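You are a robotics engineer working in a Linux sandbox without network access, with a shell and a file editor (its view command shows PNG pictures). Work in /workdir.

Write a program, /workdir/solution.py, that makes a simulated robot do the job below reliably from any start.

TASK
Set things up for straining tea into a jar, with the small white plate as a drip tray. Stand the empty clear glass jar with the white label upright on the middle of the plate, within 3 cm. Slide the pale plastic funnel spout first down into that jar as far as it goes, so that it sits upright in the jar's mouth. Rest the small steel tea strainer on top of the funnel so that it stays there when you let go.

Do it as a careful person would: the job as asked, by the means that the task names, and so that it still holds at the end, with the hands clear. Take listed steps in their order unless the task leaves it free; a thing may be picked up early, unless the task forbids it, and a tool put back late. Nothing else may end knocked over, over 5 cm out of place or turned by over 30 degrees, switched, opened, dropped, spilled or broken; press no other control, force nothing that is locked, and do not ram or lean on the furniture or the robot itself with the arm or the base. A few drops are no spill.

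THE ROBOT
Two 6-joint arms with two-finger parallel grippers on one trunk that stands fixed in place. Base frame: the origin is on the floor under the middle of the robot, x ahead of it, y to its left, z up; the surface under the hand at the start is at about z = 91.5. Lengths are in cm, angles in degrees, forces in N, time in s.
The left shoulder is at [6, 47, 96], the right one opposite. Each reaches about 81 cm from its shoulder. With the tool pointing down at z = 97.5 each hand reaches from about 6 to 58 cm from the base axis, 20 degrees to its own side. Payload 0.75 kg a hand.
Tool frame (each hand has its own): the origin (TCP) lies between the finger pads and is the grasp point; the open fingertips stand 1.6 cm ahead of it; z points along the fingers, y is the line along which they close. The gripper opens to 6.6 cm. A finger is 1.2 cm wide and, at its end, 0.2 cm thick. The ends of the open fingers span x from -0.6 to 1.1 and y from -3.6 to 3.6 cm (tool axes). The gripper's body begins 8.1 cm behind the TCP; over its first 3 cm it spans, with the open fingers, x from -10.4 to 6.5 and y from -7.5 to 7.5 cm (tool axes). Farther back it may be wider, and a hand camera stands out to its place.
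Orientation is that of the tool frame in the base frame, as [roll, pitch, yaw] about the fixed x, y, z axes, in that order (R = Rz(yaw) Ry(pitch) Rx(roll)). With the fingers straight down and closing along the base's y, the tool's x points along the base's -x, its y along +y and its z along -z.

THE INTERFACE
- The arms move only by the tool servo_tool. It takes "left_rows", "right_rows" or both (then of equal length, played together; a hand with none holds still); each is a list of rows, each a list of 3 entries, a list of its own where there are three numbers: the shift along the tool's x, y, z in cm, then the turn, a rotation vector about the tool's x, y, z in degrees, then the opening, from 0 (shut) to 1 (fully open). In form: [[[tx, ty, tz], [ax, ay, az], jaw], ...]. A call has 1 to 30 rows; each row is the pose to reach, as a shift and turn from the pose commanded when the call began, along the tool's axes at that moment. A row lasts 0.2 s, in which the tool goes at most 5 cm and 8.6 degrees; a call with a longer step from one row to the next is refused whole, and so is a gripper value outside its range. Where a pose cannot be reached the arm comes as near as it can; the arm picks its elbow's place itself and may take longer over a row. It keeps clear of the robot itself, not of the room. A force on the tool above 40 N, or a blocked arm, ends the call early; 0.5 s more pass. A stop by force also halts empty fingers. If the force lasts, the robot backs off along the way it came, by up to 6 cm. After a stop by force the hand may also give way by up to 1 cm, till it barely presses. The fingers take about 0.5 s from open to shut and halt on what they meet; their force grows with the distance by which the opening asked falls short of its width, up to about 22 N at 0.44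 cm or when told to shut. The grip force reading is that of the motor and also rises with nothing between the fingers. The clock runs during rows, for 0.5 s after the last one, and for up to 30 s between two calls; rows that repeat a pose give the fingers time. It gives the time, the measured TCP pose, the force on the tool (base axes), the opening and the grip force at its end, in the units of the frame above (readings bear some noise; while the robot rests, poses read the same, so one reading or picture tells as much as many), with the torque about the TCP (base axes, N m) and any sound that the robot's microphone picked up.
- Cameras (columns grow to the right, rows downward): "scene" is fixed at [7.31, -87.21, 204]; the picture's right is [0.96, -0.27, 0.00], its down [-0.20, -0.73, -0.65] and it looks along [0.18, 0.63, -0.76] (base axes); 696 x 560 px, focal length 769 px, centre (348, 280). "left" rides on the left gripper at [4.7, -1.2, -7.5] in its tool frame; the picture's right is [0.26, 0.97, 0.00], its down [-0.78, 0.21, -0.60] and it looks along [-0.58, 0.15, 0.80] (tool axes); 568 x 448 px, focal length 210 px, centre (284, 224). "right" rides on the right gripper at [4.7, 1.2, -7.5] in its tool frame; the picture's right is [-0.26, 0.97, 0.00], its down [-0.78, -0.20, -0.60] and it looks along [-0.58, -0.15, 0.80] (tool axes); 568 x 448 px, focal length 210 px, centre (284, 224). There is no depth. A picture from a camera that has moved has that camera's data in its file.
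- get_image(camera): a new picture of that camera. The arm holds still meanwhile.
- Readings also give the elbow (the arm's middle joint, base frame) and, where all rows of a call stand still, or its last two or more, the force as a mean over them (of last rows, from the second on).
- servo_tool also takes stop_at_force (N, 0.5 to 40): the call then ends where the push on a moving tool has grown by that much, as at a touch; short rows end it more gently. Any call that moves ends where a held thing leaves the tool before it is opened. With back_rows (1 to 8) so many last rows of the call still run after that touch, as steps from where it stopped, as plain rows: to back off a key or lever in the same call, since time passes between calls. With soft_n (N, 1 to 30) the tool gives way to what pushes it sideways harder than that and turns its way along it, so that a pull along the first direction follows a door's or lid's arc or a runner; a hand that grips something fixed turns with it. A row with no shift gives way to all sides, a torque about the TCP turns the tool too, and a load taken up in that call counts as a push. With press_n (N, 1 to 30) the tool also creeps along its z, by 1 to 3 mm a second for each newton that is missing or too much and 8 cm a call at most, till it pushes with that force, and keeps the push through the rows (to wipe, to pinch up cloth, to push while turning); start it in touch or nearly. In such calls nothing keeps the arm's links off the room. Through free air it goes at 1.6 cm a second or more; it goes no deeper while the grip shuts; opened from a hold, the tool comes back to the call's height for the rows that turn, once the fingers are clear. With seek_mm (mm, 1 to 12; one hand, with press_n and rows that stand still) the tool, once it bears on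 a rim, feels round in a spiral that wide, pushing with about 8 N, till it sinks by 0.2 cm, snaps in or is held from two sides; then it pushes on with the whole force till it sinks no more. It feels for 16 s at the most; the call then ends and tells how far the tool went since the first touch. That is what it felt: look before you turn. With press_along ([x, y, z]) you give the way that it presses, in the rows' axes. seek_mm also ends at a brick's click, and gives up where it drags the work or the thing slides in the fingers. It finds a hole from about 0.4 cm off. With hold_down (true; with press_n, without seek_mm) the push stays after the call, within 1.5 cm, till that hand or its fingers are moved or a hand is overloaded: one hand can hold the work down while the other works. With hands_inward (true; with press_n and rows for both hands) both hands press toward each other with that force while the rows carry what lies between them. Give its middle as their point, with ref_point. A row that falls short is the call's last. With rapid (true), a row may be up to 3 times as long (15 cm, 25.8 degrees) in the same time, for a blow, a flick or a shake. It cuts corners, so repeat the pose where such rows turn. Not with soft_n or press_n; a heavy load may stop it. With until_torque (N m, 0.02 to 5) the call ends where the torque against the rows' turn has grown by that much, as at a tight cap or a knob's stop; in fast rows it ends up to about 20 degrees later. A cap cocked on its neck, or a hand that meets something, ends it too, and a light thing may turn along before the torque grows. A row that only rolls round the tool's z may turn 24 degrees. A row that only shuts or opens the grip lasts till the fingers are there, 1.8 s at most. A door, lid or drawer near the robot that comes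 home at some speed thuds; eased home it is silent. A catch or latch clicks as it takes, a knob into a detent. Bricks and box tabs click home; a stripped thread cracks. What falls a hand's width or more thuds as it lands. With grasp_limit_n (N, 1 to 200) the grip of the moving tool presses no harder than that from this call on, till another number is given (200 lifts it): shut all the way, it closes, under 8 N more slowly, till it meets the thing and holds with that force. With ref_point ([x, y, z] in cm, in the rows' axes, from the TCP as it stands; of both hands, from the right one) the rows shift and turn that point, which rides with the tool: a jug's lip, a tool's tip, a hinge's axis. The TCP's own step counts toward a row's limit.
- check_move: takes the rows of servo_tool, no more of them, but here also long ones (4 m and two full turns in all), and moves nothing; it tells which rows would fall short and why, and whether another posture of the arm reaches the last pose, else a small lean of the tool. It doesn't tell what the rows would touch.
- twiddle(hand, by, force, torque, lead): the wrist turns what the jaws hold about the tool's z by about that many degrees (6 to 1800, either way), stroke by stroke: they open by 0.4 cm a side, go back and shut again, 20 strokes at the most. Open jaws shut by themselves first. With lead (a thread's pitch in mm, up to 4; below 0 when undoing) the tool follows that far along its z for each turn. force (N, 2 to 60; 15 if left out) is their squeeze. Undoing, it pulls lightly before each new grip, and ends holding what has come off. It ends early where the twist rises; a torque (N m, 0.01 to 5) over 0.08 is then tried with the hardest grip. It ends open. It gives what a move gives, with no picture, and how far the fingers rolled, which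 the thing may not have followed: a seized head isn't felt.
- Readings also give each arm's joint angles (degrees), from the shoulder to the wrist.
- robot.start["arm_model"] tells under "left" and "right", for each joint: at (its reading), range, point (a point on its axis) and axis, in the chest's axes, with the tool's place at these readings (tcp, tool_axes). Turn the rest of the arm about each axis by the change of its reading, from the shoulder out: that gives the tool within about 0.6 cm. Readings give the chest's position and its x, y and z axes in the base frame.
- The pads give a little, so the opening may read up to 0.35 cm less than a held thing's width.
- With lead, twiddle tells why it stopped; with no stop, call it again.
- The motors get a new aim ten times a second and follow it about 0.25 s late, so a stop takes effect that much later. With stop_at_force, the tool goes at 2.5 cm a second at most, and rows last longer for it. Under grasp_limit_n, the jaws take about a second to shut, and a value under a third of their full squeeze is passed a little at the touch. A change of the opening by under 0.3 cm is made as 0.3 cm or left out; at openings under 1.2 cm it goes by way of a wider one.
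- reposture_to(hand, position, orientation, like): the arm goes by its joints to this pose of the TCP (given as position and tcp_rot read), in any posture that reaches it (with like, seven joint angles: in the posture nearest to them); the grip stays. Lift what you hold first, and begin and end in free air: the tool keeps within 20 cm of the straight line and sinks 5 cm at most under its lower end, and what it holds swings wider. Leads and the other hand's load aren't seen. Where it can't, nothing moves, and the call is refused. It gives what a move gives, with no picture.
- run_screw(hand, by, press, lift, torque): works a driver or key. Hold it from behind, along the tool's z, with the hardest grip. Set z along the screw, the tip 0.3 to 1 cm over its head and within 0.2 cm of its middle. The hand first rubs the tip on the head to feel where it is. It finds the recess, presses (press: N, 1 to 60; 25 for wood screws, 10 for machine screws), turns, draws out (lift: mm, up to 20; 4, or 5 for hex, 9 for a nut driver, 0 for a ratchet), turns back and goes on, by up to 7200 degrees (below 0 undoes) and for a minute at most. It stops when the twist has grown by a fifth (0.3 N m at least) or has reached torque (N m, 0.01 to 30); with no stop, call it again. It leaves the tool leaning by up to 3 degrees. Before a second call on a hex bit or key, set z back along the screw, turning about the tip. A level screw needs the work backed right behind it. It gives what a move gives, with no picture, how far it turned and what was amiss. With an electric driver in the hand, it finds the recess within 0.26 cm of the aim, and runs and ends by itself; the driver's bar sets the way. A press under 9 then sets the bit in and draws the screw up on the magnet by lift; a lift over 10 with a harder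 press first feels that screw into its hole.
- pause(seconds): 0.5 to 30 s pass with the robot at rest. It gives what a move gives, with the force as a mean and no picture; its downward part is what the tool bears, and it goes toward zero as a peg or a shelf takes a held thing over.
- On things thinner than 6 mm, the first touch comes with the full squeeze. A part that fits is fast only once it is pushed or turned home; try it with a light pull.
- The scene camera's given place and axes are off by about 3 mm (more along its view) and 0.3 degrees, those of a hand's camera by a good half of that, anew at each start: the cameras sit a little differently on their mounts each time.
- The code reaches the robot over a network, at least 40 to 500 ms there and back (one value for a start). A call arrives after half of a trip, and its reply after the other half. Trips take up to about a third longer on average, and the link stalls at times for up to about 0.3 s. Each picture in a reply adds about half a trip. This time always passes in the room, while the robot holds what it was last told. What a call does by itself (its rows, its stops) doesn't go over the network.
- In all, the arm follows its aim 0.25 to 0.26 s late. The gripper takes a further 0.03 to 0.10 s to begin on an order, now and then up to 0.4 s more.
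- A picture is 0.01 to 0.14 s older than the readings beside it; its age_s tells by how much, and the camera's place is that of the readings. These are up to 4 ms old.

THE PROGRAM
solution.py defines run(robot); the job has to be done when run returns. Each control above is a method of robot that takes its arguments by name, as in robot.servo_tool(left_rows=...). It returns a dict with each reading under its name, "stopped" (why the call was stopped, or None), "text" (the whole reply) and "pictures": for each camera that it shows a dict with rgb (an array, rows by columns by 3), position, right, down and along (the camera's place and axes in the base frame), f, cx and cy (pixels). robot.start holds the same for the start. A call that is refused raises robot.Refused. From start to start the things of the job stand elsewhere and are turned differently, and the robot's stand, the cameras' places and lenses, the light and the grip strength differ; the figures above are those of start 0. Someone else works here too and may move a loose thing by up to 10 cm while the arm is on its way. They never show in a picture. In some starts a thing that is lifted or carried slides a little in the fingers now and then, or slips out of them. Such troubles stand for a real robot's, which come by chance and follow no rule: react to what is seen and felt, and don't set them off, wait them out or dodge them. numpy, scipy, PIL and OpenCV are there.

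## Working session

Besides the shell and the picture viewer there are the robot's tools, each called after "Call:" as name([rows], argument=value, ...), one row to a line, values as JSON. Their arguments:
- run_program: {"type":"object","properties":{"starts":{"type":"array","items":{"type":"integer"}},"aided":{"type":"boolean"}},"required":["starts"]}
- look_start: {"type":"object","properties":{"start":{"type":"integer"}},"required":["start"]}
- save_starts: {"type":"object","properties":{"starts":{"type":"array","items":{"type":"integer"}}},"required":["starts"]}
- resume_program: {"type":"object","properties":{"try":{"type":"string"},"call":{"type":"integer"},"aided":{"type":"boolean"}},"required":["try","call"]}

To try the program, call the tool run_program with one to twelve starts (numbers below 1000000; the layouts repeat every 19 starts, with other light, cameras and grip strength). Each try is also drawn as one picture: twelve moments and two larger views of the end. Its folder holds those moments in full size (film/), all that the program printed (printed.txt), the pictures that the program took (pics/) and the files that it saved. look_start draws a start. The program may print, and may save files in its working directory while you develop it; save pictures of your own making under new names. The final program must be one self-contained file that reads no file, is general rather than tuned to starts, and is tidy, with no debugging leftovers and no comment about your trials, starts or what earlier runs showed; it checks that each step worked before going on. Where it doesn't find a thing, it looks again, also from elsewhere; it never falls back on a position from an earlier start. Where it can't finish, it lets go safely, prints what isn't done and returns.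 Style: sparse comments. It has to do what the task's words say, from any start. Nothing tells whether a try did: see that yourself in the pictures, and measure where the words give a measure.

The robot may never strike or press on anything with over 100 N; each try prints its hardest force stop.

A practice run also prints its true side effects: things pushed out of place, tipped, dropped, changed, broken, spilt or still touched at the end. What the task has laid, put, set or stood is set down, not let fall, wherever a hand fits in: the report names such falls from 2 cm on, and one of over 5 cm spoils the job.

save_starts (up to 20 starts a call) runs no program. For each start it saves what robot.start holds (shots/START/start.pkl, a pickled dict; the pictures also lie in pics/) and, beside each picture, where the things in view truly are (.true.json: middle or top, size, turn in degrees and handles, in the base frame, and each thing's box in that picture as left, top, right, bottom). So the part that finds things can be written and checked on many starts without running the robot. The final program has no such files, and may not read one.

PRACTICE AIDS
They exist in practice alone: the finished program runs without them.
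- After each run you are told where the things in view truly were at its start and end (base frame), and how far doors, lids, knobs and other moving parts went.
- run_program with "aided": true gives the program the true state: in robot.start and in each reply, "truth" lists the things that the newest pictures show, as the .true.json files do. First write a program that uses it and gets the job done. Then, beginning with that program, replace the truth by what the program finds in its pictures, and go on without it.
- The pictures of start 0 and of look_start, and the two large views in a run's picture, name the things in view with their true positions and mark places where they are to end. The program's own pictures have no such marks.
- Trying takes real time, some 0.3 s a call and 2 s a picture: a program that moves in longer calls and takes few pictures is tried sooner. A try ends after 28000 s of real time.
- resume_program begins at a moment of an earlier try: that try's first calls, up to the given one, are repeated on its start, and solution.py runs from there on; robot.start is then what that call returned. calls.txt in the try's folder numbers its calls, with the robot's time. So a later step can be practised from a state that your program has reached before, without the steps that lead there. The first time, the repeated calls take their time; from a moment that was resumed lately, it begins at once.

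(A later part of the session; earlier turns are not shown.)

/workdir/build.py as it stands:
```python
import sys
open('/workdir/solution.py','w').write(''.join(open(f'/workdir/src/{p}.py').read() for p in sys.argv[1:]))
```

```bash
cd /workdir && cat src/c_view.py src/d_shape.py src/e_things.py
```

```text
COUNTER = 91.0
# Outlines of the fingers in the left hand's picture, shut and open, for a focal length of 210 px.
FINGERS = np.array([
    [[[-99, 180], [140, 183], [205, 188], [288, 170], [252, 320], [230, 460], [-99, 460]],
     [[660, 300], [470, 256], [385, 243], [288, 177], [282, 370], [298, 460], [660, 460]]],
    [[[-99, 152], [60, 160], [130, 160], [219, 157], [125, 350], [35, 460], [-99, 460]],
     [[660, 280], [560, 274], [460, 258], [345, 189], [382, 395], [428, 460], [660, 460]]]]) - [284, 224]


class View:
    """A picture with its camera's pose."""

    def __init__(self, picture, pivot=None, change=np.zeros(6)):
        self.rgb = np.asarray(picture["rgb"])
        axes = np.array([picture["right"], picture["down"], picture["along"]]).T
        self.read = pose(picture["position"], Rotation.from_matrix(axes).as_matrix())
        self.pivot = self.read[:3, 3] if pivot is None else pivot
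        self.correct(change)
        self.f, self.centre = picture["f"], np.array([picture["cx"], picture["cy"]]) - 0.5
        self.log = np.log(self.rgb.astype(np.float32) + 6)
        self.grey = self.log.mean(axis=2)
        self.free, self.maps, self.sure = np.ones(self.grey.shape, np.float32), {}, True

    def correct(self, change):
        self.change, self.frame = change, nudged(self.read, change, self.pivot)

    def hide_fingers(self, side, opening):
        outlines = FINGERS[0] + (FINGERS[1] - FINGERS[0]) * opening / 6.6
        outlines = list((outlines * [1 if side == "left" else -1, 1] * self.f / 210 + self.centre).astype(np.int32))
        for outline in outlines:
            cv2.fillPoly(self.free, [outline], 0)
        cv2.polylines(self.free, outlines, True, 0, 14)

    def hide_balls(self, balls):
        depths = (balls[:, :3] - self.frame[:3, 3]) @ self.frame[:3, 2]
        for pixel, radius, depth in zip(self.pixels(balls[:, :3]), balls[:, 3], depths):
            if depth > 2 * radius:
                cv2.circle(self.free, (int(pixel[0]), int(pixel[1])), int(radius * self.f / depth), 0, -1)

    def pixels(self, points):
        local = (points - self.frame[:3, 3]) @ self.frame[:3, :3]
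        return local[..., :2] / np.maximum(local[..., 2:], 0.05) * self.f + self.centre

    def ground(self, pixels, change):
        """Where the pixels would lie on the counter with this correction of the pose."""
        frame = nudged(self.read, change, self.pivot)
        rays = np.c_[(pixels - self.centre) / self.f, np.ones(len(pixels))] @ frame[:3, :3].T
        return frame[:3, 3] + rays * (frame[2, 3] - COUNTER) / np.maximum(-rays[:, 2:], 0.05)

    def edges(self, colour, level):
        """Per pixel: the doubled direction of any edge, and the direction in which the colour grows."""
        if (colour, level) not in self.maps:
            sigma = 0.7 * 2 ** (level / 2)
            gx, gy = slopes(self.log, 0.8)
            lines = np.dstack([(gx * gx - gy * gy).mean(axis=2), (2 * gx * gy).mean(axis=2)])
            lines *= (self.free / ((gx * gx + gy * gy).mean(axis=2) + 0.02 ** 2))[..., None]
            steps = np.dstack(slopes(self.log @ np.float32(colour), 1.0)) * self.free[..., None]
            steps = blur(steps / np.sqrt(1 + (steps ** 2).sum(axis=2, keepdims=True)), sigma) * 2.5 * np.hypot(sigma, 1)
            steps /= np.sqrt(0.5 + (steps ** 2).sum(axis=2, keepdims=True))
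            self.maps[colour, level] = np.dstack([blur(lines, sigma) * (1 + (sigma / 1.6) ** 2) ** 0.4, steps, self.free]).astype(np.float32)
        return self.maps[colour, level]

    def plan(self, image, corner, size, step, height=COUNTER):
        """The image as seen from straight above on a level plane: columns along x, rows along y."""
        rot, place = self.frame[:3, :3], self.frame[:3, 3]
        grid = np.array([[step, 0, corner[0]], [0, step, corner[1]], [0, 0, height]]) - np.outer(place, UP)
        lens = np.array([[self.f, 0, self.centre[0]], [0, self.f, self.centre[1]], [0, 0, 1]])
        warp = lens @ rot.T @ grid
        out = cv2.warpPerspective(image, warp, size, flags=cv2.INTER_LINEAR | cv2.WARP_INVERSE_MAP)
        out[np.add.outer(np.arange(size[1]) * warp[2, 1], np.arange(size[0]) * warp[2, 0]) + warp[2, 2] < 1] = 0
        return out


def blur(image, sigma):
    return cv2.GaussianBlur(image, (0, 0), sigma)


def slopes(image, sigma):
    soft = blur(image, sigma)
    return cv2.Scharr(soft, -1, 1, 0) / 32, cv2.Scharr(soft, -1, 0, 1) / 32


MAP_CORNER, MAP_STEP, MAP_SIZE = np.array([10.0, -60.0]), 0.16, (440, 780)


def grain(view):
    """The fine pattern of the counter from above, and where it was seen."""
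    fine = view.plan(view.grey, MAP_CORNER - MAP_STEP / 4, tuple(2 * n for n in MAP_SIZE), MAP_STEP / 2)
    flat = cv2.resize(fine, MAP_SIZE, interpolation=cv2.INTER_AREA)
    detail = blur(flat, 0.9) - blur(flat, 3.5)
    return detail / np.sqrt(blur(detail ** 2, 5) + 2e-5), view.plan(view.free, MAP_CORNER, MAP_SIZE, MAP_STEP) > 0.99


def match_grain(view, reference, reach, half=14, least=0.4):
    """Pairs of a pixel in the view and the point of the counter that it shows."""
    pattern, seen = grain(view)
    seen = cv2.erode(seen.astype(np.uint8), np.ones((2 * half + 1, 2 * half + 1), np.uint8))
    edge, pairs = half + reach, []
    for row in range(edge, MAP_SIZE[1] - edge, 12):
        for col in range(edge, MAP_SIZE[0] - edge, 12):
            point = np.r_[MAP_CORNER + MAP_STEP * np.array([col, row]), COUNTER]
            ray = view.frame[:3, 3] - point
            if not seen[row, col] or ray @ ray / ray[2] > 110:
                continue
            fit = cv2.matchTemplate(reference[row - edge:row + edge + 1, col - edge:col + edge + 1],
                                    pattern[row - half:row + half + 1, col - half:col + half + 1], cv2.TM_CCOEFF_NORMED)
            _, top, _, (i, j) = cv2.minMaxLoc(fit)
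            if top < least or min(i, j) == 0 or max(i, j) == 2 * reach:
                continue
            sides = np.array([[fit[j, i - 1], fit[j, i + 1]], [fit[j - 1, i], fit[j + 1, i]]])
            bow = 2 * top - sides.sum(axis=1)
            if bow.min() > 0.02:
                offset = np.array([i, j]) - reach + (sides[:, 1] - sides[:, 0]) / (2 * bow)
                pairs.append(np.r_[point, point + np.r_[offset * MAP_STEP, 0]])
    pairs = np.array(pairs).reshape(-1, 6)
    return view.pixels(pairs[:, :3]), pairs[:, 3:]


def nudged(frame, change, about):
    """The frame turned about a point by change[:3] and shifted by change[3:]."""
    rot = turn(change[:3])
    return pose(about + rot @ (frame[:3, 3] - about) + change[3:], rot @ frame[:3, :3])


ARM_ERROR = np.array([3, 3, 3, 0.6, 0.6, 0.6])


def locate_camera(view, reference):
    """Corrects a hand view's pose by the counter's pattern. Gives the number of matches that agree."""
    for reach, slack in ((34, 0.6), (8, 0.3), (4, 0.2)):
        pixels, points = match_grain(view, reference, reach)
        if len(points) < 6:
            return 0

        def misses(change):
            return (view.ground(pixels, change) - points)[:, :2]

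        now = misses(view.change)
        slope = np.stack([(misses(view.change + d) - now) / 0.01 for d in np.eye(6) * 0.01], axis=2)
        picks = np.random.default_rng(0).integers(len(points), size=(300, 3))
        rows = slope[picks].reshape(-1, 6, 6) / (slack / 3)
        normal = rows.transpose(0, 2, 1) @ rows + np.diag(ARM_ERROR ** -2)
        steps = np.linalg.solve(normal, -rows.transpose(0, 2, 1) @ now[picks].reshape(-1, 6, 1) / (slack / 3))[..., 0]
        gaps = np.linalg.norm(now + np.einsum("nij,kj->kni", slope, steps), axis=2)
        odd = (((view.change + steps) / ARM_ERROR) ** 2).sum(axis=1)
        best = np.argmax(np.clip(1 - (gaps / slack) ** 2, 0, 1).sum(axis=1) - 0.1 * odd)
        good = gaps[best] < slack
        view.correct(least_squares(lambda c: np.r_[misses(c)[good].ravel() / (slack / 2), c / ARM_ERROR],
                                   view.change + steps[best], loss="soft_l1").x)
    return int(good.sum())


def rounded(angle, power):
    """Points of a unit circle (power 2) or rounded square, and their outward normals."""
    way = np.stack([np.cos(angle), np.sin(angle)], axis=-1)
    normal = np.sign(way) * np.abs(way) ** (power - 1)
    return way / ((np.abs(way) ** power).sum(axis=-1, keepdims=True)) ** (1 / power), normal / np.linalg.norm(normal, axis=-1, keepdims=True)


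class Shape:
    """What a thing shows in a picture: the outline and creases of a turned body, and wires.

    The profile lists radius, height and the strength of the crease there, from the foot up.
    The colour weighs the logarithms of red, green and blue so that the thing stands out by about 1.
    """

    def __init__(self, profile, colour, chance, power=2.0, wires=(), spacing=0.9, clear=False, length=0, core=None):
        profile = np.array(profile, float)
        self.colour, self.chance, self.power, self.clear = colour, chance, float(power), clear
        self.core = core
        self.middle = UP * np.average(profile[:, 1], weights=profile[:, 0] ** 4)
        runs = np.diff(np.vstack([[0, profile[0, 1]], profile[:, :2], [0, profile[-1, 1]]]), axis=0)
        rings, sides = [], []
        for (radius, z, crease), below, above in zip(profile, runs, runs[1:]):
            count = int(2 * np.pi * radius / spacing)
            for point, out in zip(*rounded((np.arange(count) + z) * 2 * np.pi / max(count, 1), power)):
                rings.append([*point * radius, z, -out[1], out[0], 0, *out * below[1], -below[0], *out * above[1], -above[0], crease])
        for start, run in zip(profile[:-1, :2], runs[1:-1]):
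            count = int(np.linalg.norm(run) / spacing + 0.5)
            sides += [[*(start + run * (k + 0.5) / count), run[0] / run[1], side] for k in range(count) for side in (1, -1)]
        for wire in wires:
            for start, run in zip(wire, np.diff(wire, axis=0)):
                count = int(np.linalg.norm(run) / spacing) + 1
                rings += [[*(start + run * (k + 0.5) / count), *run, 0, 0, 0, 0, 0, 0, -1] for k in range(count)]
        self.ends = np.array([[0, 0, profile[0, 1], 1], [-length, 0, profile[-1, 1], 1]])
        self.rings, self.sides = np.float32(rings), np.float32(sides).reshape(-1, 4)

    def gap(self, frames, other):
        """How far the thing's two ends lie apart between poses."""
        return np.linalg.norm((frames - other)[..., :3, :] @ self.ends.T, axis=-2).max(axis=-1)

    def curves(self, eyes, stride=1):
        """For each place of the eye: points, tangents, their weights as lines, and as borders of the colour."""
        rings, sides = self.rings[::stride], self.sides[::stride]
        points, crease = rings[:, :3], rings[:, 12]
        below, above = (np.float32(eyes @ n.T > (n * points).sum(axis=1)) for n in (rings[:, 6:9], rings[:, 9:12]))
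        line = np.maximum(np.abs(above - below), np.abs(crease) * (self.clear | (crease < 0) | (above + below > 0)))
        radius, z, slope, side = sides.T
        grazing = (radius + slope * (eyes[:, 2:] - z)) / np.hypot(eyes[:, :1], eyes[:, 1:2])
        angle = np.arctan2(eyes[:, 1:2], eyes[:, :1]) + side * np.arccos(np.clip(grazing, -1, 1))
        across = rounded(angle, self.power / (self.power - 1))[0]
        across = np.sign(across) * np.abs(across) ** (1 / (self.power - 1))
        ones, there = np.ones_like(angle), np.float32(np.abs(grazing) < 1)
        fixed = np.broadcast_to(rings[:, :6], (len(eyes), len(rings), 6))
        moving = np.dstack([across * radius[:, None], z * ones, across * slope[:, None], ones])
        both = np.concatenate([fixed, moving], axis=1)
        return both[..., :3], both[..., 3:], np.hstack([line, there]), np.hstack([above - below, there * side])

    def support(self, view, frames, sigma, stride=1):
        """How well the view bears out each pose: 0 for chance, about 1 for a clear and whole outline."""
        local = np.float32(inverse(view.frame) @ frames)
        back, origin = local[:, :3, :3].transpose(0, 2, 1), local[:, :3, 3]
        points, tangents, line, border = self.curves(-(back @ origin[..., None])[..., 0], stride)
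        x, y, z = np.moveaxis(points @ back + origin[:, None], 2, 0)
        tx, ty, tz = np.moveaxis(tangents @ back, 2, 0)
        nx, ny = ty * z - y * tz, x * tz - tx * z
        size = np.hypot(nx, ny) + 1e-6
        nx, ny = nx / size, ny / size
        scale = np.float32(view.f) / np.maximum(z, 1e-3)
        distance = np.median(np.linalg.norm(self.middle @ back + origin, axis=1))
        level = int(np.clip(np.round(2 * np.log2(sigma * view.f / distance / 0.7)), 0, 8))
        u, v = np.float32(view.centre)[:, None, None] + [x * scale, y * scale]
        seen = cv2.remap(view.edges(self.colour, level), u, v, cv2.INTER_LINEAR) * (z > 1)[..., None]
        lines = line * (seen[..., 0] * (nx * nx - ny * ny) + seen[..., 1] * 2 * nx * ny)
        borders = border * (seen[..., 2] * nx + seen[..., 3] * ny)
        return (lines + borders - self.chance * line * seen[..., 4]).sum(axis=1) / (line.sum(axis=1) + 1e-6)

    def score(self, views, frames, sigma, stride=1):
        parts = np.array_split(frames, len(frames) // 3000 + 1)
        return np.concatenate([sum(self.support(view, part, sigma, stride) for view in views) for part in parts])


def mirrored(wire):
    wire = np.array(wire, float)
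    return np.vstack([wire, wire[::-1][1:] * [1, -1, 1]])


PLATE = Shape([(9.95, 2.05, -1)], (0.5, 0.5, 0.5), 0.45, spacing=0.7)
JAR = Shape([(3.9, 0, 0.2), (4.15, 0.45, 0), (4.1, 8.9, 0.5), (3.7, 10.1, 0), (3.45, 11.45, 0.7)], (-7.0, 10.0, -7.0), 0.35, power=3.3, clear=True,
            wires=[np.c_[3.17 * rounded(np.linspace(0, 2 * np.pi, 17), 3.3)[0], np.full(17, 10.6)]], spacing=1.0)
FUNNEL = Shape([(0.35, -13.6, 0), (0.85, -7, 0), (4.7, -0.75, 0), (4.78, 0, -1)], (-6.0, 0.0, 6.0), 0.45, spacing=0.6)
STRAINER = Shape([(1.5, -3.55, 0), (2.75, -2.2, 0), (3.35, 0, -1)], (0.0, 0.0, 0.0), 0.3, spacing=0.5, length=14, core=Shape([(3.35, 0, -1)], (0.0, 0.0, 0.0), 0.3, spacing=0.3),
                 wires=[mirrored([(-3.2, 0.95, -0.1), (-5, 0.62, -0.1), (-13.4, 0.8, -0.1), (-14, 0.55, -0.1), (-14.1, 0, -0.1)]),
                        mirrored([(3.25, 0.8, -0.1), (4.5, 0.6, -0.1), (4.75, 0, -0.1)])])


def spread(frames, changes, about):
    """Poses turned about a point of the thing by changes[:, :3] and shifted by changes[:, 3:]."""
    rots = Rotation.from_rotvec(changes[:, :3], degrees=True).as_matrix()
    out = np.array(np.broadcast_to(frames, (len(changes), 4, 4)))
    pivot = out[:, :3, :3] @ about + out[:, :3, 3]
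    out[:, :3, :3] = rots @ out[:, :3, :3]
    out[:, :3, 3] = pivot + changes[:, 3:] - out[:, :3, :3] @ about
    return out


def refine(shape, views, frame, freedom, sigmas=(0.4, 0.25, 0.15, 0.08, 0.04), about=None, hold=0.0, count=240):
    """Best pose near the given one. Freedom gives the likely size of each turn and shift."""
    about = shape.middle if about is None else np.array(about, float)
    rng, freedom = np.random.default_rng(0), np.array(freedom, float)
    mean, cover = np.zeros(6), np.eye(6)
    for sigma in np.repeat(sigmas, 3):
        tries = rng.multivariate_normal(mean, cover, count) * (freedom > 0)
        scores = shape.score(views, spread(frame, tries * freedom, about), sigma) - hold * (tries ** 2).sum(axis=1)
        best = tries[np.argsort(-scores)[:count // 10]]
        cover = 0.25 * cover + 0.9 * (best - mean).T @ (best - mean) / len(best)
        mean = best.mean(axis=0)
    found = spread(frame, mean[None] * freedom, about)
    return found[0], shape.score(views, found, 0.1)[0]


def scatter(rest, middle, reach, headings, step=0.7):
    """The resting pose all over the counter within reach of a place, turned to each heading."""
    places = np.mgrid[22:62:step, -42:48:step].reshape(2, -1).T
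    places = places[np.linalg.norm(places - middle[:2], axis=1) < reach]
    frames = np.tile([pose(rot=turn(UP * angle)) @ rest for angle in headings], (len(places), 1, 1, 1))
    frames[:, :, :2, 3] += places[:, None]
    return frames.reshape(-1, 4, 4)


def peaks(shape, views, frames, freedom, count=5):
    """The few most likely poses near any of the given ones, with their scores."""
    rng = np.random.default_rng(0)
    frames = np.repeat(frames[np.argsort(-(shape.core or shape).score(views, frames, 0.3, 3))[:300]], 16, axis=0)
    changes = rng.normal(size=(len(frames), 6)) * freedom
    if shape.core:
        frames, changes = np.tile(frames, (4, 1, 1)), np.tile(changes, (4, 1))
        changes[:, 2] = rng.uniform(-25, 25, len(frames))
    tries = spread(frames, changes, shape.middle)
    frames, found = tries[np.argsort(-shape.score(views, tries, 0.2, 2))], []
    while len(frames) and len(found) < count:
        found.append(refine(shape, views, frames[0], freedom, sigmas=(0.2, 0.1, 0.05), count=150))
        frames = frames[shape.gap(frames, frames[0]) > 2]
    return found


PLATE_FLOOR, FUNNEL_SEAT = 0.6, 14.8


class Thing:
    """One of the job's things, with its pose as last seen.

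    Drums (x, low z, high z, radius) enclose it. A grip is a cost and the tool's pose in the thing's frame.
    """

    drums, headings, freedom = (), (0,), (0, 0, 0, 0.35, 0.35, 0.1)

    def __init__(self):
        self.pose = None

    def room(self, balls):
        local = apply(inverse(self.pose), balls[:, :3])
        x, low, high, radius = np.array(self.drums, float).T[:, :, None]
        out = np.array([np.hypot(local[:, 0] - x, local[:, 1]) - radius, np.maximum(low - local[:, 2], local[:, 2] - high)])
        return (np.linalg.norm(np.maximum(out, 0), axis=0) + np.minimum(out.max(axis=0), 0) - balls[:, 3]).min()

    def balls(self, frame):
        points = apply(frame, self.shape.rings[::2, :3])
        return np.c_[points, np.zeros(len(points))]


class Plate(Thing):
    name, shape, rest = "plate", PLATE, pose(UP * COUNTER)
    drums = [(0, 0, 2, 10)]


class Tumbler(Thing):
    drums = [(0, 0, 9.2, 4)]


class Jar(Thing):
    name, shape, rest = "jar", JAR, pose(UP * COUNTER)
    drums, headings, freedom = [(0, 0, 11.4, 4.7)], (0, 30, 60), (0, 0, 10, 0.35, 0.35, 0.15)
    jaw, widths, lift = 0.42, (0.15, 1.2), 3.1

    def grips(self):
        """The neck's wall between the fingers, which point outward as the shoulder below it does."""
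        for wall, side, lean in product(range(0, 360, 90), (90, -90), (10, 20, 30, 40)):
            place = 3.4 * heading(wall) + 11.1 * UP - 0.9 * np.sin(np.radians(lean)) * heading(wall + side)
            yield 0.03 * lean + 0.4 * (side < 0), pose(place, turn(15 * heading(wall - 90)) @ tool_rot(wall + side, lean))

    def ways(self, plate, arm):
        """Each a cost and the poses that lead to its place."""
        for yaw in range(0, 360, 10):
            yield 0, [pose(plate[:3, 3] + UP * (PLATE_FLOOR + z), turn(UP * yaw)) for z in (2.5, -0.3)]


class Funnel(Thing):
    name, shape, rest = "funnel", FUNNEL, pose(UP * (COUNTER + 14.8))
    drums = [(0, -3, 0, 4.8), (0, -6, -3, 3), (0, -13.6, -6, 1.2)]
    jaw, widths, lift = 0.5, (0.12, 1.3), 10

    def grips(self):
        for towards, side, lean in product(range(0, 360, 20), (-90, 90), (10, 20, 30)):
            rot = tool_rot(towards, 20, side) @ turn([0, -lean, 0])
            yield 0.05 * lean + 0.1 * (side > 0), pose(-4.55 * heading(towards) - 0.45 * UP, rot)

    def ways(self, jar, arm):
        """The spout may enter aslant, which needs less reach."""
        mouth = apply(jar, 11.4 * UP)
        axis = heading(bearing(mouth - arm.shoulder) - 90)
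        for yaw, slant in product(range(0, 360, 15), (0, 10, 20, 30)):
            stages = ((slant, 15.4), (slant * 0.7, 10), (0, 5.6), (0, FUNNEL_SEAT - 11.4))
            yield 0.02 * slant, [pose(mouth, turn(axis * angle)) @ pose(UP * z, turn(UP * yaw)) for angle, z in stages]


class Strainer(Thing):
    name, shape, rest = "strainer", STRAINER, pose(UP * (COUNTER + 3.7), turn([0, -14.5, 0]))
    drums = [(0, -3.6, 0.2, 3.5)] + [(x, -0.3, 0.2, 1.5) for x in (4, -5, -7.5, -10, -12.8)]
    headings, freedom = range(0, 360, 45), (0, 0, 3, 0.35, 0.35, 0.1)
    jaw, widths, lift = 0.7, (1.0, 2.2), 4

    def grips(self):
        for lean in (10, 20, 30, 40, 50):
            yield 0.02 * lean, pose([-7, 0, 0.5], tool_rot(0, lean - 15))

    def ways(self, funnel, arm):
        """Level, the basket inside the funnel, the hook and the handle across its rim."""
        for yaw in range(0, 360, 10):
            yield 0, [pose(funnel[:3, 3] + UP * z + 0.4 * heading(yaw), turn(UP * yaw)) for z in (5.2, 2, 0.25)]
```

```bash
cd /workdir && cat src/x_log.py src/x_rec.py mk.sh dev.py; sed -n 20,30p runs/010_start1/calls.txt | cut -c1-300
```

```text
import time as _time
_NAMES = {'plate': 'side plate', 'jar': 'glass jar', 'funnel': 'funnel', 'strainer': 'tea strainer'}
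_TR, _REC = {}, [None]
def _truths():
    for n, k, r in _REC[0].log[_truths.at:]:
        for t in r.get('truth', []):
            if 'centre' in t: _TR[t['name']] = t
    _truths.at = len(_REC[0].log)
_truths.at = 0
def _vs(th):
    if th.pose is None: return 'none'
    _truths(); t = _TR.get(_NAMES[th.name]); X = th.pose
    c = apply(X, {'plate': [0, 0, 1], 'jar': [0, 0, 5.7], 'funnel': [0, 0, -6.8], 'strainer': [-4.88, 0, -.08]}[th.name])
    s = f"{th.name} {X[:3,3]} yaw {bearing(X[:3,0]):.0f} up {np.degrees(X[:2,2]).round(0)}"
    if t: s += f" | d {c - t['centre']} yaw {t['yaw']} tilt {t['tilt']}"
    return s
def _wrap(cls, name, after):
    f = getattr(cls, name)
    def g(self, *a, **k):
        t0 = _time.process_time()
        try: r = f(self, *a, **k)
        except Mishap as e:
            if not getattr(e, 'said', 0): say('!! MISHAP in', name, e); e.said = 1
            raise
        after(self, r, _time.process_time() - t0, *a, **k); return r
    setattr(cls, name, g)
_refine, _locate, _S = refine, locate_camera, []
def refine(shape, views, frame, *a, **k):
    r = _refine(shape, views, frame, *a, **k); _S.append((round(float(r[1]), 2), np.array([shape.support(v, r[0][None], .1)[0] for v in views]))); return r
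def locate_camera(view, ref):
    view.agree = _locate(view, ref); return view.agree
def _n(): return len(_REC[0].log) - 1
def _search(s, r, dt, th, views, *a, **k):
    b = sorted(_S, key=lambda x: -x[0]); _S.clear(); say(f'  search {r}', [x[0] for x in b[:6]], b[0][1], _vs(th), f'{dt:.0f}s')
def _follow(s, r, dt, th, views, *a, **k):
    say(f'  follow {r}', *_S[-1], _vs(th)); _S.clear()
_wrap(Eyes, 'search', _search); _wrap(Eyes, 'follow', _follow)
_wrap(Eyes, 'hand', lambda s, r, dt, arm: say(f'  pic {_n()} {arm.side} {r.agree}', arm.error))
def _go(arm, r, dt, *g, **k):
    rp = arm.reply; s = arm.side
    say(f"go {_n()} {s} t{rp['time']} n{len(g)}", arm.tool[:3, 3], 'err', arm.tool[:3, 3] - g[-1][:3, 3], f'slack {arm.slack(g[-1]):.1f}', 'F', np.round(rp[s + '_ft_force']), 'o', arm.opening, rp['stopped'] or '', rp.get('sound') or '')
_wrap(Arm, 'go', _go)
_wrap(Arm, 'grip', lambda arm, r, dt, jaw, **k: say('GRIP', _n(), arm.side, jaw, arm.opening, arm.reply[arm.side + '_grip_force']))
_wrap(Job, 'best_grip', lambda s, r, dt, th, *a, **k: say('PLAN', th.name, r[0].side, r[1][:3, 3], 'z', (th.pose @ r[1])[:3, 2], f'{dt:.0f}s'))
for _m in ('move', 'confirm', 'take', 'put', 'find', 'check_both', 'review'): _wrap(Job, _m, lambda *a, **k: None)
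_run = run
def run(robot):
    robot = _REC[0] = Rec(robot)
    try: _run(robot)
    finally:
        robot.save(); _truths()
        for n in _NAMES.values():
            if n in _TR: say('END', n, _TR[n]['centre'], _TR[n]['tilt'])


import pickle
class Rec:
    def __init__(self, robot):
        self._r = robot; self.start = robot.start; self.Refused = robot.Refused; self.log = [('start', {}, robot.start)]
    def __getattr__(self, n):
        f = getattr(self._r, n)
        def g(**k):
            r = f(**k); self.log.append((n, k, r)); return r
        return g
    def save(self):
        out = []
        for n, k, r in self.log:
            r = dict(r); r['pictures'] = {c: {a: b for a, b in p.items() if a != 'rgb'} for c, p in r.get('pictures', {}).items()}
            out.append((n, k, r))
        pickle.dump(out, open('log.pkl', 'wb'))
def truth(r, name):
    for t in r['truth']:
        if t['name'] == name and 'centre' in t: return t
def rep(tag, arm, goal=None):
    r = arm.reply; s = arm.side
    e = '' if goal is None else f"err {np.round(arm.tool[:3,3]-goal[:3,3],2)} {np.round(turn_of(arm.tool[:3,:3]@goal[:3,:3].T),1)} slack {arm.slack(goal):.1f}"
    say(tag, s, r['time'], r[s+'_position'], e, 'F', r[s+'_ft_force'], 'open', r[s+'_opening'], r[s+'_grip_force'], r['stopped'], [ (k,v) for k,v in r.items() if 'sound' in k or 'hear' in k])

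_LOG = []
def say(*a):
    _LOG.append(' '.join(str(x) for x in a)); open('log.txt', 'w').write('\n'.join(_LOG) + '\n')
np.set_printoptions(precision=2, suppress=True, linewidth=200)
#!/bin/bash
# mk.sh dev|final
cd /workdir
if [ "$1" = final ]; then python3 build.py a_geom b_arm c_view d_shape e_things f_job; else python3 build.py a_geom b_arm c_view d_shape e_things f_job x_rec x_log; fi
python3 -c "import solution"; wc -l solution.py
import pickle, glob, os, json, numpy as np
from PIL import Image
np.set_printoptions(precision=2,suppress=True,linewidth=200)
def lib(*parts):
    g={}
    for p in parts: exec(compile(open(f'/workdir/src/{p}.py').read(),p,'exec'),g)
    return g
def pics(run):
    """yield (call no, cam, picture dict, last readings, truth)"""
    log=pickle.load(open(run+'/log.pkl','rb'))
    fs=sorted(glob.glob(run+'/pics/*.png')); fs=[f for f in fs if not os.path.basename(f).startswith('000')]
    last=None;k=0;out=[]
    for n,a,r in log:
        if 'left_position' in r: last=r
        for c,p in r['pictures'].items():
            if n=='start': f=f'{run}/pics/000_{c}.png'
            else: f=fs[k];k+=1
            p=dict(p);p['rgb']=np.array(Image.open(f).convert('RGB'))
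            out.append((os.path.basename(f)[:3],c,p,last,r.get('truth')))
    return out
import cv2
def views(run, g, which=1):
    P=pics(run); out=[]
    scs=[p for n,c,p,l,t in P if c=='scene']
    ref,seen=g['grain'](g['View'](scs[min(which,len(scs)-1)]))
    for n,c,p,l,t in P:
        v=g['View'](p,None if c=='scene' else np.array(l[c+'_position'])); v.n=n; v.cam=c; v.truth=t; v.last=l; v.agree=999
        if c!='scene':
            v.hide_fingers(c,l[c+'_opening'])
            v.agree=g['locate_camera'](v,ref)
        out.append(v)
    return out
def tr(t,name):
    for x in t or []:
        if x['name']==name and 'centre' in x: return x
def crop(v, curves, size=500, pad=1.15, label='', box=None, draw=True):
    px=[v.pixels(c) for c in curves]; a=np.vstack(px) if box is None else v.pixels(box)
    c=(a.min(0)+a.max(0))/2; h=max((a.max(0)-a.min(0)).max()/2*pad,10); s=size/(2*h)
    M=np.array([[s,0,size/2-c[0]*s],[0,s,size/2-c[1]*s]])
    im=cv2.warpAffine(v.rgb,M,(size,size),flags=cv2.INTER_CUBIC)
    if draw:
      for p in px:
        for q in (p-c)*s+size/2:
            if np.abs(q).max()<5000: cv2.circle(im,(int(q[0]*16),int(q[1]*16)),20,(255,0,0),-1,cv2.LINE_AA,4)
    cv2.putText(im,label,(3,14),0,0.45,(0,255,255),1)
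    return im
def sheet(ims, cols, out='/workdir/pics/m.png'):
    h,w=ims[0].shape[:2]; W=np.zeros((h*((len(ims)+cols-1)//cols),w*cols,3),np.uint8)
    for j,im in enumerate(ims): W[h*(j//cols):h*(j//cols+1),w*(j%cols):w*(j%cols+1)]=im
    Image.fromarray(W).save(out)

def cached(run,g):
    """views with registration cached"""
    f=run+'/reg.pkl'
    if not os.path.exists(f):
        V=views(run,g); pickle.dump([(v.frame,v.agree,getattr(v,'change',None)) for v in V],open(f,'wb'))
    R=pickle.load(open(f,'rb')); out=[]
    class Lazy:
        def __init__(s,n,c,p,l,t,r): s.n,s.cam,s.p,s.last,s.truth=n,c,p,l,t; s.frame,s.agree,s.change=r
        def get(s):
            v=g['View'](s.p); v.read_frame=v.frame; v.frame=s.frame; v.n,v.cam,v.last,v.truth,v.agree,v.change=s.n,s.cam,s.last,s.truth,s.agree,s.change
            if s.cam!='scene': v.hide_fingers(s.cam,s.last[s.cam+'_opening'])
            return v
    return [Lazy(*a,r) for a,r in zip(pics(run),R)]
def outline(v,shape,X,size=400,pad=1.3,label='',draw=True):
    eye=(np.linalg.inv(X)@v.frame[:,3])[None,:3].astype(np.float32)
    p,t,w,s=shape.curves(eye); p=p[0]@X[:3,:3].T+X[:3,3]
    return crop(v,[p[w[0]>0]],size=size,pad=pad,label=label,draw=draw)
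20 56.1 s servo_tool
21 61.2 s servo_tool
22 61.3 s get_image
23 62.0 s get_image
24 64.8 s servo_tool
25 67.7 s servo_tool
26 68.9 s servo_tool
27 71.8 s servo_tool
28 71.9 s get_image
29 72.7 s get_image
30 75.4 s servo_tool
```

```bash
cd /workdir && cat > t_a.py <<'E'
import pickle, numpy as np
np.set_printoptions(precision=2,suppress=True,linewidth=200)
L=pickle.load(open('runs/010_start1/log.pkl','rb'))
for i in (21,25,27,31):
    n,k,r=L[i]
    print(i,n,len(k['left_rows']),r['left_position'],r['left_tcp_rot'],r['left_joint angles'],r['left_ft_force'])
n,k,r=L[25]
for row in k['left_rows']: print(np.round(row[0],1),np.round(row[1],1))
print(r['text'][:1200])
m=L[0][2]['arm_model']['left']
print(m)
E
python3 t_a.py; sed -n 1,173p src/x_aided2.py
```

```text
21 servo_tool 22 [45.57, 24.96, 114.28] [-178.4, 11.4, 124.4] [26.0, 16.2, 0.0, 52.9, 7.1, 101.7, -27.7] [-18.0, 8.7, -14.5]
25 servo_tool 13 [48.25, 23.58, 109.29] [-170.2, 11.6, 81.9] [23.4, 37.5, 0.0, 28.1, 15.7, 120.1, -68.5] [25.2, -11.5, 9.8]
27 servo_tool 11 [44.93, 25.67, 116.38] [178.6, 14.1, 124.7] [26.2, 12.4, 0.0, 54.6, 5.7, 100.0, -27.3] [20.0, -8.6, 14.3]
31 servo_tool 13 [47.56, 24.14, 112.29] [-174.4, 13.1, 78.5] [23.0, 34.1, 0.0, 27.8, 16.1, 120.2, -71.3] [25.1, -11.4, 11.8]
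[0.  0.3 0.8] [2.2 1.  4.1]
[-0.   0.5  1.6] [4.3 1.7 8.3]
[-0.1  0.6  1.9] [ 6.   1.9 12.5]
[-0.1  0.6  2.2] [ 7.7  2.2 16.8]
[-0.1  0.7  2.5] [ 9.4  2.5 21. ]
[-0.2  0.8  2.7] [11.1  3.  25.3]
[-0.2  0.8  3. ] [12.8  3.5 29.5]
[-0.2  0.9  3.3] [14.5  4.1 33.7]
[-0.3  0.9  3.6] [16.2  4.8 38. ]
[-0.4  0.8  3.9] [17.9  5.6 42.4]
[-0.4  0.9  4.1] [19.5  6.5 46.6]
[-0.4  1.   4.4] [21.1  7.4 50.8]
[-0.4  1.   4.4] [21.1  7.4 50.8]
time: 67.7
left_position: [48.25, 23.58, 109.29]
left_tcp_rot: [-170.2, 11.6, 81.9]
left_ft_force: [25.2, -11.5, 9.8]
left_wrist_torque: [-0.24, -0.23, -0.01]
left_opening: 6.6
left_grip_force: 0.1
left_joint angles: [23.4, 37.5, 0.0, 28.1, 15.7, 120.1, -68.5]
left_elbow: [27.1, 37.9, 116.19]
left hand out of reach, approached as far as the arm can: row 12 (row 12: joint 5 at its end (1 is at the shoulder); short by 0.3 cm and 5.0 degrees)
right_position: [18.08, -60.99, 110.13]
right_tcp_rot: [-178.9, -2.9, 126.7]
right_ft_force: [2.3, -1.7, 4.1]
right_wrist_torque: [0.19, 0.15, 0.0]
right_opening: 6.6
right_grip_force: 0.1
right_joint angles: [-48.3, -30.4, 0.0, 110.4, -0.9, 103.0, 4.8]
right_elbow: [-0.71, -39.48, 124.92]
left joints allow a turn about the tool's z of: [100.0, -240.0]
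chest position: [0.0, -0.01, 95.99]
chest axes: [[1.0, 0.0, 0.0], [0.0, 1.0, 0.0], [0.0, 0.0, 1.0]]
stops so far: 1, the hardest at 40 N
stopped in row 12 (left hand): the force on the tool passed its limit at 40 N (the readings are from after the stop); the commanded pose is now the measured one
{'at': [49.67, 11.47, 0.0, 49.09, 0.19, 120.11, 49.72], 'range': [[-175.0, 175.0], [-104.0, 70.0], [0.0, 0.0], [2.0, 178.0], [-175.0, 175.0], [-105.0, 126.0], [-175.0, 175.0]], 'point': [[6.0, 47.0, -4.8], [6.0, 47.0, 0.0], [6.0, 47.0, 0.0], [13.64, 38.0, 28.22], [24.91, 24.72, 38.05], [30.55, 18.08, 42.96], [30.44, 18.16, 32.49]], 'axis': [[0.0, 0.0, -1.0], [0.7624, 0.6471, 0.0], [0.0, 0.0, 0.0], [0.7624, 0.6471, 0.0], [-0.5636, 0.6639, -0.4915], [0.7634, 0.6459, -0.0028], [0.0098, -0.0071, 0.9999]], 'slides': [False, False, False, False, False, False, False], 'tcp': [30.36, 18.23, 22.99], 'tool_axes': [[-1.0, 0.0, 0.009], [0.0001, 1.0, 0.0071], [-0.009, 0.0071, -0.9999]]}
class Halt(Exception): pass
def run(robot):
    robot = Rec(robot)
    try:
        job(robot)
    except Halt as e:
        say('HALT', e)
    finally:
        robot.save()
def job(robot):
    L, R = Arm(robot, 'left'), Arm(robot, 'right')
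    TR = {}
    def note(r):
        for t in r.get('truth', []):
            if 'centre' in t and t['name'] in ('glass jar', 'funnel', 'side plate', 'tea strainer', 'tumbler'):
                if TR.get(t['name']) != t: say('    ', t['name'], t['centre'], t['yaw'], t['tilt'], t['foot_top_z'])
                TR[t['name']] = t
    def scene():
        r = robot.get_image(camera='scene'); note(r); return View(r['pictures']['scene'])
    def look(a):
        r = robot.get_image(camera=a.side); note(r); v = View(r['pictures'][a.side])
        v.free = cv2.erode((blur(v.grey, 2) > 3.9).astype(np.uint8), np.ones((3, 3))).astype(np.float32)
        k = locate_camera(v, ref, a.read[:3, 3])
        say('  reg', k, v.change)
        if k >= 20: a.error = v.change
    def vantage(a, target, around, lean=15, far=16):
        for l in range(lean, 60, 5):
            rot = tool_rot(bearing(target - a.shoulder) + around, l)
            p = pose(target - far * rot[:, 2], rot)
            if a.slack(p) > .5: return p
    def go(a, *g, tag='', fine=False, **o):
        n = len(robot.log)
        a.go(*g, within=.25 if fine else None, **o); tag += str(len(robot.log) - n)
        rep(tag, a, g[-1]); note(a.reply)
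        if a.reply['stopped'] and 'held thing' in a.reply['stopped']:
            name = held[0]; say('SLIP', name); robot.pause(seconds=1); look(a); scene()
            a.jaw = 1; a.go(pose(np.r_[a.tool[:2, 3], max(112, a.tool[2, 3])], a.tool[:3, :3])); look(a)
            for b in (a, L if a is R else R):
                for around in (-35, 25):
                    p = vantage(b, np.r_[TR[name]['centre'][:2], 97], around, far=19)
                    if p is not None: b.go(p); look(b)
                b.go(park[b])
            scene()
            raise Halt(name)
    park = {a: pose([18, 60 * s, 108], tool_rot(50 * s)) for a, s in ((L, 1), (R, -1))}
    def watch(a):
        P = np.array(TR['side plate']['centre']); b = bearing(P - a.shoulder)
        return pose(np.r_[(P - 17 * heading(b))[:2], 113], tool_rot(b, 25))
    note(robot.start)
    go(R, park[R]); go(L, park[L])
    ref, _ = grain(scene())
    for a, s in ((R, -1), (L, 1)):
        for p, tw in (([33, 27 * s, 114], -20 * s), ([36, 14 * s, 114], -40 * s)):
            go(a, pose(p, tool_rot(tw, 15)), tag='survey', speed=4); look(a)
        if a is R: go(R, park[R], speed=4)
    def moved(name, was):
        d = np.linalg.norm(np.array(was) - TR[name]['centre'])
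        if d > .5: say('MOVED', name, d)
        return d > .5
    held = ['glass jar']
    for attempt in range(3):
        t = TR['glass jar']; was = t['centre']; J = pose(np.r_[t['centre'][:2], 91], turn([0, 0, t['yaw']]))
        P = np.r_[TR['side plate']['centre'][:2], 91.6]
        best = None
        for k in range(4):
            for sg in (1, -1):
                for lean in (10, 20, 30, 40):
                    tw = 90 * k + 90 * sg
                    G = pose(3.5 * heading(90 * k) + UP * 11.15 - .9 * np.sin(np.radians(lean)) * heading(tw), turn(15 * heading(90 * k - 90)) @ tool_rot(tw, lean))
                    s1 = min(L.slack(J @ G), L.slack(shifted(J @ G, UP * 5)))
                    for yaw in range(-90, 91, 10):
                        E = pose(P, turn([0, 0, t['yaw'] + yaw]))
                        s2 = min(L.slack(E @ G), L.slack(shifted(E @ G, UP * 3)))
                        c = min(s1, s2, 2) - lean * 0.03 - abs(yaw) * 0.005 - 0.05 * (J @ G)[0, 3]
                        if best is None or c > best[0]: best = c, G, E, (k, sg, lean, yaw, s1, s2)
        _, G, E, info = best; say('jar plan', np.array(info))
        g = J @ G
        L.jaw = 1
        go(L, shifted(g, UP * 5 - 4 * g[:3, 2]), tag='over'); look(L)
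        if moved('glass jar', was): continue
        L.jaw = 0.42
        go(L, shifted(g, UP * 3), tag='pre', fine=True); look(L)
        if moved('glass jar', was): continue
        go(L, g, tag='at', speed=1, fine=True)
        if not moved('glass jar', was): break
        go(L, shifted(g, UP * 4))
    L.grip(0); rep('shut', L)
    G = inverse(J) @ L.tool
    go(L, shifted(L.tool, UP * 3.3), tag='lift', speed=1); look(L)
    go(L, shifted(E @ G, UP * 2.4), tag='carry', speed=1.2, fine=True); look(L); scene()
    E[:2, 3] = TR['side plate']['centre'][:2]
    go(L, shifted(E @ G, UP * 2.4), shifted(E @ G, -UP * .3), tag='down', speed=.6, touching=True)
    L.grip(.35); rep('open', L)
    go(L, shifted(L.tool, UP * 3 - 2 * L.tool[:3, 2]), tag='up', speed=1.5); look(L)
    L.jaw = 1
    go(L, watch(L), tag='away'); look(L); scene()
    held[0] = 'funnel'
    for attempt in range(3):
        was = TR['funnel']['centre']
        F = pose(np.r_[was[:2], 105.8]); Jp = np.r_[TR['glass jar']['centre'][:2], 106.4]
        best = None
        b = bearing(F[:3, 3] - R.shoulder); out = bearing(Jp - R.shoulder)
        def hover(E, tip): return pose(Jp - UP * 2.2, turn(tip * heading(out - 90))) @ pose(UP * 13.6, E[:3, :3])
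        for az in range(-60, 61, 15):
            for lean in (-10, -20, -30):
                G = pose(-4.55 * heading(b + az) - UP * .45, tool_rot(b + az, 20, -90) @ turn([0, lean, 0]))
                s1 = min(R.slack(F @ G), R.slack(shifted(F @ G, UP * 9.5)))
                for yaw in range(-60, 61, 15):
                    E = pose(Jp, turn([0, 0, yaw]))
                    for tip in (0, 10, 20, 30):
                        s2 = min(R.slack(E @ G), R.slack(hover(E, tip) @ G))
                        c = min(s1, s2, 1.5) - abs(lean) * 0.05 - abs(yaw) * 0.003 - 0.005 * abs(az) - .02 * tip
                        if best is None or c > best[0]: best = c, G, E, tip, (az, lean, yaw, tip, s1, s2)
        _, G, E, tip, info = best; say('funnel plan', np.array(info))
        g = F @ G
        R.jaw = 1
        go(R, shifted(g, UP * 3 - 7 * g[:3, 2]), tag='over'); look(R)
        if moved('funnel', was): continue
        R.jaw = .5
        go(R, shifted(g, -3.5 * g[:3, 2]), tag='pre', fine=True); look(R)
        if moved('funnel', was): continue
        go(R, g, tag='at', speed=1, fine=True)
        if not moved('funnel', was): break
        go(R, shifted(g, -4 * g[:3, 2]))
    R.grip(0); rep('shut', R)
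    G = inverse(F) @ R.tool
    go(R, shifted(R.tool, UP * 10.5), tag='lift', speed=1.5); look(R); scene()
    go(R, hover(E, tip) @ G, tag='carry', speed=1.5, fine=True); look(R); look(L); scene()
    go(R, shifted(E @ G, UP * 2.5), tag='in', speed=1.2, fine=True); look(R); look(L); scene()
    d = np.r_[np.array(TR['glass jar']['centre'][:2]) - TR['funnel']['centre'][:2], 99.6 - TR['funnel']['centre'][2]]
    go(R, shifted(R.tool, d), tag='seat', speed=.5, fine=True)
    R.grip(.35); rep('open', R); note(R.reply)
    go(R, shifted(R.tool, -5 * R.tool[:3, 2]), tag='up', speed=1); look(R)
    R.jaw = 1
    go(R, shifted(R.tool, -8 * heading(bearing(Jp - R.shoulder))), watch(R), tag='away'); look(R); look(L); scene()
    held[0] = 'tea strainer'
    for attempt in range(3):
        was = TR['tea strainer']['centre']
        t = TR['tea strainer']; S = pose(np.r_[t['centre'][:2], 91], turn([0, 0, t['yaw']])) @ pose([4.7, 0, 3.8], turn([0, -15, 0]))
        Fp = np.r_[TR['funnel']['centre'][:2], 106.6]
        best = None
        for lean in (10, 20, 30, 40, 50):
            G = pose([-7, 0, .5], tool_rot(0, lean - 15))
            s1 = min(L.slack(S @ G), L.slack(shifted(S @ G, UP * 6)))
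            for yaw in range(-150, 30, 10):
                E = pose(Fp, turn([0, 0, yaw])) @ pose([.5, 0, 0])
                s2 = min(L.slack(E @ G), L.slack(shifted(E @ G, UP * 5)))
                c = min(s1, s2, 1.5) - lean * .02 - .003 * abs(wrap(yaw - t['yaw']))
                if best is None or c > best[0]: best = c, G, E, (lean, yaw, s1, s2)
        _, G, E, info = best; say('strainer plan', np.array(info))
        g = S @ G
        p = vantage(L, S[:3, 3] - 5 * S[:3, 0], 0, 5, 17)
        go(L, p, tag='view'); look(L)
        go(L, shifted(g, UP * 11), tag='over'); look(L)
        if moved('tea strainer', was): continue
        L.jaw = .7
        go(L, shifted(g, UP * 4), tag='pre', fine=True); look(L)
        if moved('tea strainer', was): continue
        go(L, g, tag='at', speed=1, fine=True)
        if not moved('tea strainer', was): break
        go(L, shifted(g, UP * 5))
    L.grip(0); rep('shut', L)
    G = inverse(S) @ L.tool
    go(L, shifted(L.tool, UP * 4), tag='lift', speed=1); look(L)
    mid = shifted(E @ G, -14 * heading(bearing(Fp - L.shoulder)) + UP * 3)
    go(L, shifted(L.tool, UP * 7), mid, shifted(E @ G, UP * 5), tag='carry', speed=2, fine=True); look(L); look(R); scene()
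    t = TR['tea strainer']; c = np.array(t['centre']) + 4.4 * heading(t['yaw'])
    d = np.r_[np.array(TR['funnel']['centre'][:2]) - c[:2], 0] + .5 * heading(t['yaw']); say('d', d)
    go(L, shifted(L.tool, d), shifted(L.tool, d - UP * 4.6), tag='down', speed=.6, fine=True); look(L); look(R); scene()
    L.grip(.6); rep('open', L); note(L.reply)
    go(L, shifted(L.tool, UP * 3 - 3 * L.tool[:3, 2]), tag='up', speed=1); look(L)
    L.jaw = 1
    go(L, shifted(L.tool, -8 * heading(bearing(Jp - L.shoulder))), tag='away'); look(L); look(R); scene()
```

```bash
cd /workdir && cat > t_a.py <<'E'
import pickle, numpy as np, glob
np.set_printoptions(precision=1,suppress=True,linewidth=200)
rows=[]
for f in sorted(glob.glob('runs/*/log.pkl')):
    L=pickle.load(open(f,'rb'))
    for i,(n,k,r) in enumerate(L):
        for s in ('left','right'):
            if n=='servo_tool' and s+'_rows' in k:
                j=r[s+'_joint angles']; rows.append((j[5],j[3],np.linalg.norm(r[s+'_ft_force']),f[5:-8],i,s,'out of reach' in r['text'],bool(r['stopped'])))
rows.sort(reverse=True)
for r in rows[:25]: print(r)
print()
rows.sort(key=lambda r:r[1])
for r in rows[:25]: print(r)
print()
rows.sort(key=lambda r:-r[2])
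for r in rows[:25]: print(r)
E
python3 t_a.py
```

```text
(125.2, 34.6, np.float64(31.201762770715373), '009_start4', 93, 'left', False, False)
(124.4, 66.5, np.float64(16.797023545854785), '008_start0', 76, 'left', False, False)
(123.2, 66.1, np.float64(22.376103324752503), '008_start0', 66, 'left', False, False)
(121.8, 35.4, np.float64(28.999655170363663), '010_start1', 73, 'left', True, True)
(120.5, 41.4, np.float64(31.287217837321364), '008_start0', 4, 'left', False, False)
(120.2, 28.1, np.float64(31.409234310947475), '010_start1', 55, 'left', True, True)
(120.2, 27.8, np.float64(29.986830442712684), '010_start1', 31, 'left', True, True)
(120.1, 28.3, np.float64(17.80056178888745), '010_start1', 79, 'left', True, True)
(120.1, 28.1, np.float64(29.382477771624366), '010_start1', 25, 'left', True, True)
(119.9, 28.7, np.float64(32.371129112219734), '010_start1', 61, 'left', True, True)
(119.9, 27.8, np.float64(7.280109889280518), '010_start1', 67, 'left', True, True)
(119.6, 28.4, np.float64(31.041907157905104), '010_start1', 37, 'left', True, True)
(119.5, 28.2, np.float64(30.77888886883346), '010_start1', 43, 'left', True, True)
(119.4, 26.2, np.float64(21.6013888442387), '010_start1', 49, 'left', True, True)
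(118.5, 48.1, np.float64(24.743888134244383), '009_start4', 82, 'left', False, False)
(118.3, 48.3, np.float64(3.6891733491393435), '009_start4', 83, 'left', False, False)
(114.9, 35.6, np.float64(32.59002915003299), '006_start0', 4, 'left', False, False)
(114.7, 43.1, np.float64(27.15695122800054), '009_start5', 13, 'left', False, False)
(114.0, 67.6, np.float64(21.491858923787863), '009_start4', 95, 'left', False, False)
(113.1, 61.0, np.float64(22.304708023195463), '009_start4', 13, 'left', False, False)
(112.9, 69.3, np.float64(21.069409104196538), '009_start3', 69, 'left', False, False)
(112.5, 104.4, np.float64(11.234767465328332), '009_start7', 97, 'left', False, False)
(112.0, 32.8, np.float64(33.96321539548339), '009_start2', 87, 'left', False, False)
(110.8, 108.0, np.float64(11.272976536833562), '003_start13', 32, 'right', False, False)
(110.3, 108.6, np.float64(15.330035877322663), '003_start0', 32, 'right', False, False)

(75.1, 10.9, np.float64(31.28913549460899), '004_start2', 58, 'right', False, False)
(75.3, 11.1, np.float64(33.852769458347126), '004_start2', 56, 'right', True, False)
(83.6, 12.0, np.float64(4.580392996239515), '008_start2', 58, 'right', False, False)
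(82.6, 12.1, np.float64(4.738143096192854), '005_start2', 54, 'right', True, False)
(84.3, 12.2, np.float64(5.241183072551464), '008_start2', 57, 'right', True, False)
(93.1, 12.3, np.float64(6.14979674460872), '009_start1', 48, 'right', True, False)
(92.3, 12.3, np.float64(5.936328831862332), '009_start1', 52, 'right', True, False)
(91.9, 12.3, np.float64(4.830113870293329), '009_start1', 53, 'right', True, False)
(93.7, 12.4, np.float64(7.912648102879339), '009_start1', 62, 'right', False, False)
(89.7, 12.4, np.float64(5.654201977290872), '009_start1', 60, 'right', True, False)
(87.7, 12.4, np.float64(4.872371086031933), '008_start2', 48, 'right', True, False)
(90.0, 12.5, np.float64(6.187083319303208), '009_start1', 59, 'right', True, False)
(86.8, 12.5, np.float64(4.54972526643093), '008_start2', 52, 'right', True, False)
(78.0, 12.6, np.float64(15.130432908545611), '005_start2', 57, 'right', True, False)
(93.0, 12.9, np.float64(8.213403679352428), '009_start1', 47, 'right', True, False)
(85.9, 12.9, np.float64(4.13158565202272), '004_start2', 47, 'right', True, False)
(79.8, 13.0, np.float64(8.043631020876083), '005_start2', 55, 'right', True, False)
(87.5, 13.1, np.float64(5.900847396772773), '008_start2', 47, 'right', True, False)
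(85.7, 13.1, np.float64(6.988562083862459), '008_start2', 53, 'right', True, False)
(86.0, 13.2, np.float64(6.882586723027905), '004_start2', 46, 'right', True, False)
(90.8, 13.3, np.float64(4.026164427839479), '009_start1', 57, 'right', True, False)
(90.2, 13.3, np.float64(5.946427498927402), '009_start1', 58, 'right', True, False)
(78.8, 13.3, np.float64(10.417773274553445), '005_start2', 56, 'right', True, False)
(85.7, 13.5, np.float64(8.48351342310484), '005_start2', 50, 'right', True, False)
(81.6, 14.0, np.float64(7.598684096605148), '004_start2', 51, 'right', True, False)

(39.7, 103.0, np.float64(36.9), '007_start0', 68, 'left', False, False)
(39.7, 103.0, np.float64(35.982773656292814), '007_start0', 69, 'left', False, False)
(26.1, 114.6, np.float64(35.02185032233448), '007_start0', 93, 'left', False, False)
(25.9, 114.6, np.float64(34.121254373190915), '007_start0', 92, 'left', False, False)
(112.0, 32.8, np.float64(33.96321539548339), '009_start2', 87, 'left', False, False)
(75.3, 11.1, np.float64(33.852769458347126), '004_start2', 56, 'right', True, False)
(89.8, 38.0, np.float64(33.79304662204934), '009_start9', 28, 'left', False, False)
(104.7, 36.3, np.float64(33.732032254223874), '008_start0', 79, 'left', False, False)
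(90.6, 44.4, np.float64(33.60610063664036), '009_start2', 22, 'left', False, False)
(59.7, 44.5, np.float64(33.34321520189677), '009_start6', 24, 'left', False, False)
(108.5, 36.8, np.float64(33.30915789989294), '009_start2', 76, 'left', False, False)
(94.1, 39.2, np.float64(33.01348209444136), '009_start2', 28, 'left', False, False)
(88.8, 34.1, np.float64(32.64766454128074), '009_start3', 53, 'right', False, False)
(107.7, 41.0, np.float64(32.647358239220516), '009_start3', 96, 'left', False, False)
(114.9, 35.6, np.float64(32.59002915003299), '006_start0', 4, 'left', False, False)
(103.0, 38.3, np.float64(32.51153641401772), '008_start0', 80, 'left', False, False)
(89.4, 33.4, np.float64(32.446571467568035), '009_start3', 54, 'right', False, False)
(119.9, 28.7, np.float64(32.371129112219734), '010_start1', 61, 'left', True, True)
(107.6, 38.3, np.float64(32.332027465038436), '009_start2', 77, 'left', False, False)
(81.5, 46.9, np.float64(32.03185914054943), '009_start1', 24, 'left', False, False)
(58.9, 44.1, np.float64(32.027956537999735), '005_start2', 65, 'right', False, False)
(91.4, 34.9, np.float64(31.992030257550084), '009_start9', 34, 'left', False, False)
(104.2, 40.3, np.float64(31.92647803939545), '008_start0', 92, 'left', False, False)
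(85.7, 47.7, np.float64(31.617874691383037), '008_start0', 16, 'left', False, False)
(97.6, 43.1, np.float64(31.612972020991634), '009_start3', 28, 'left', False, False)
```

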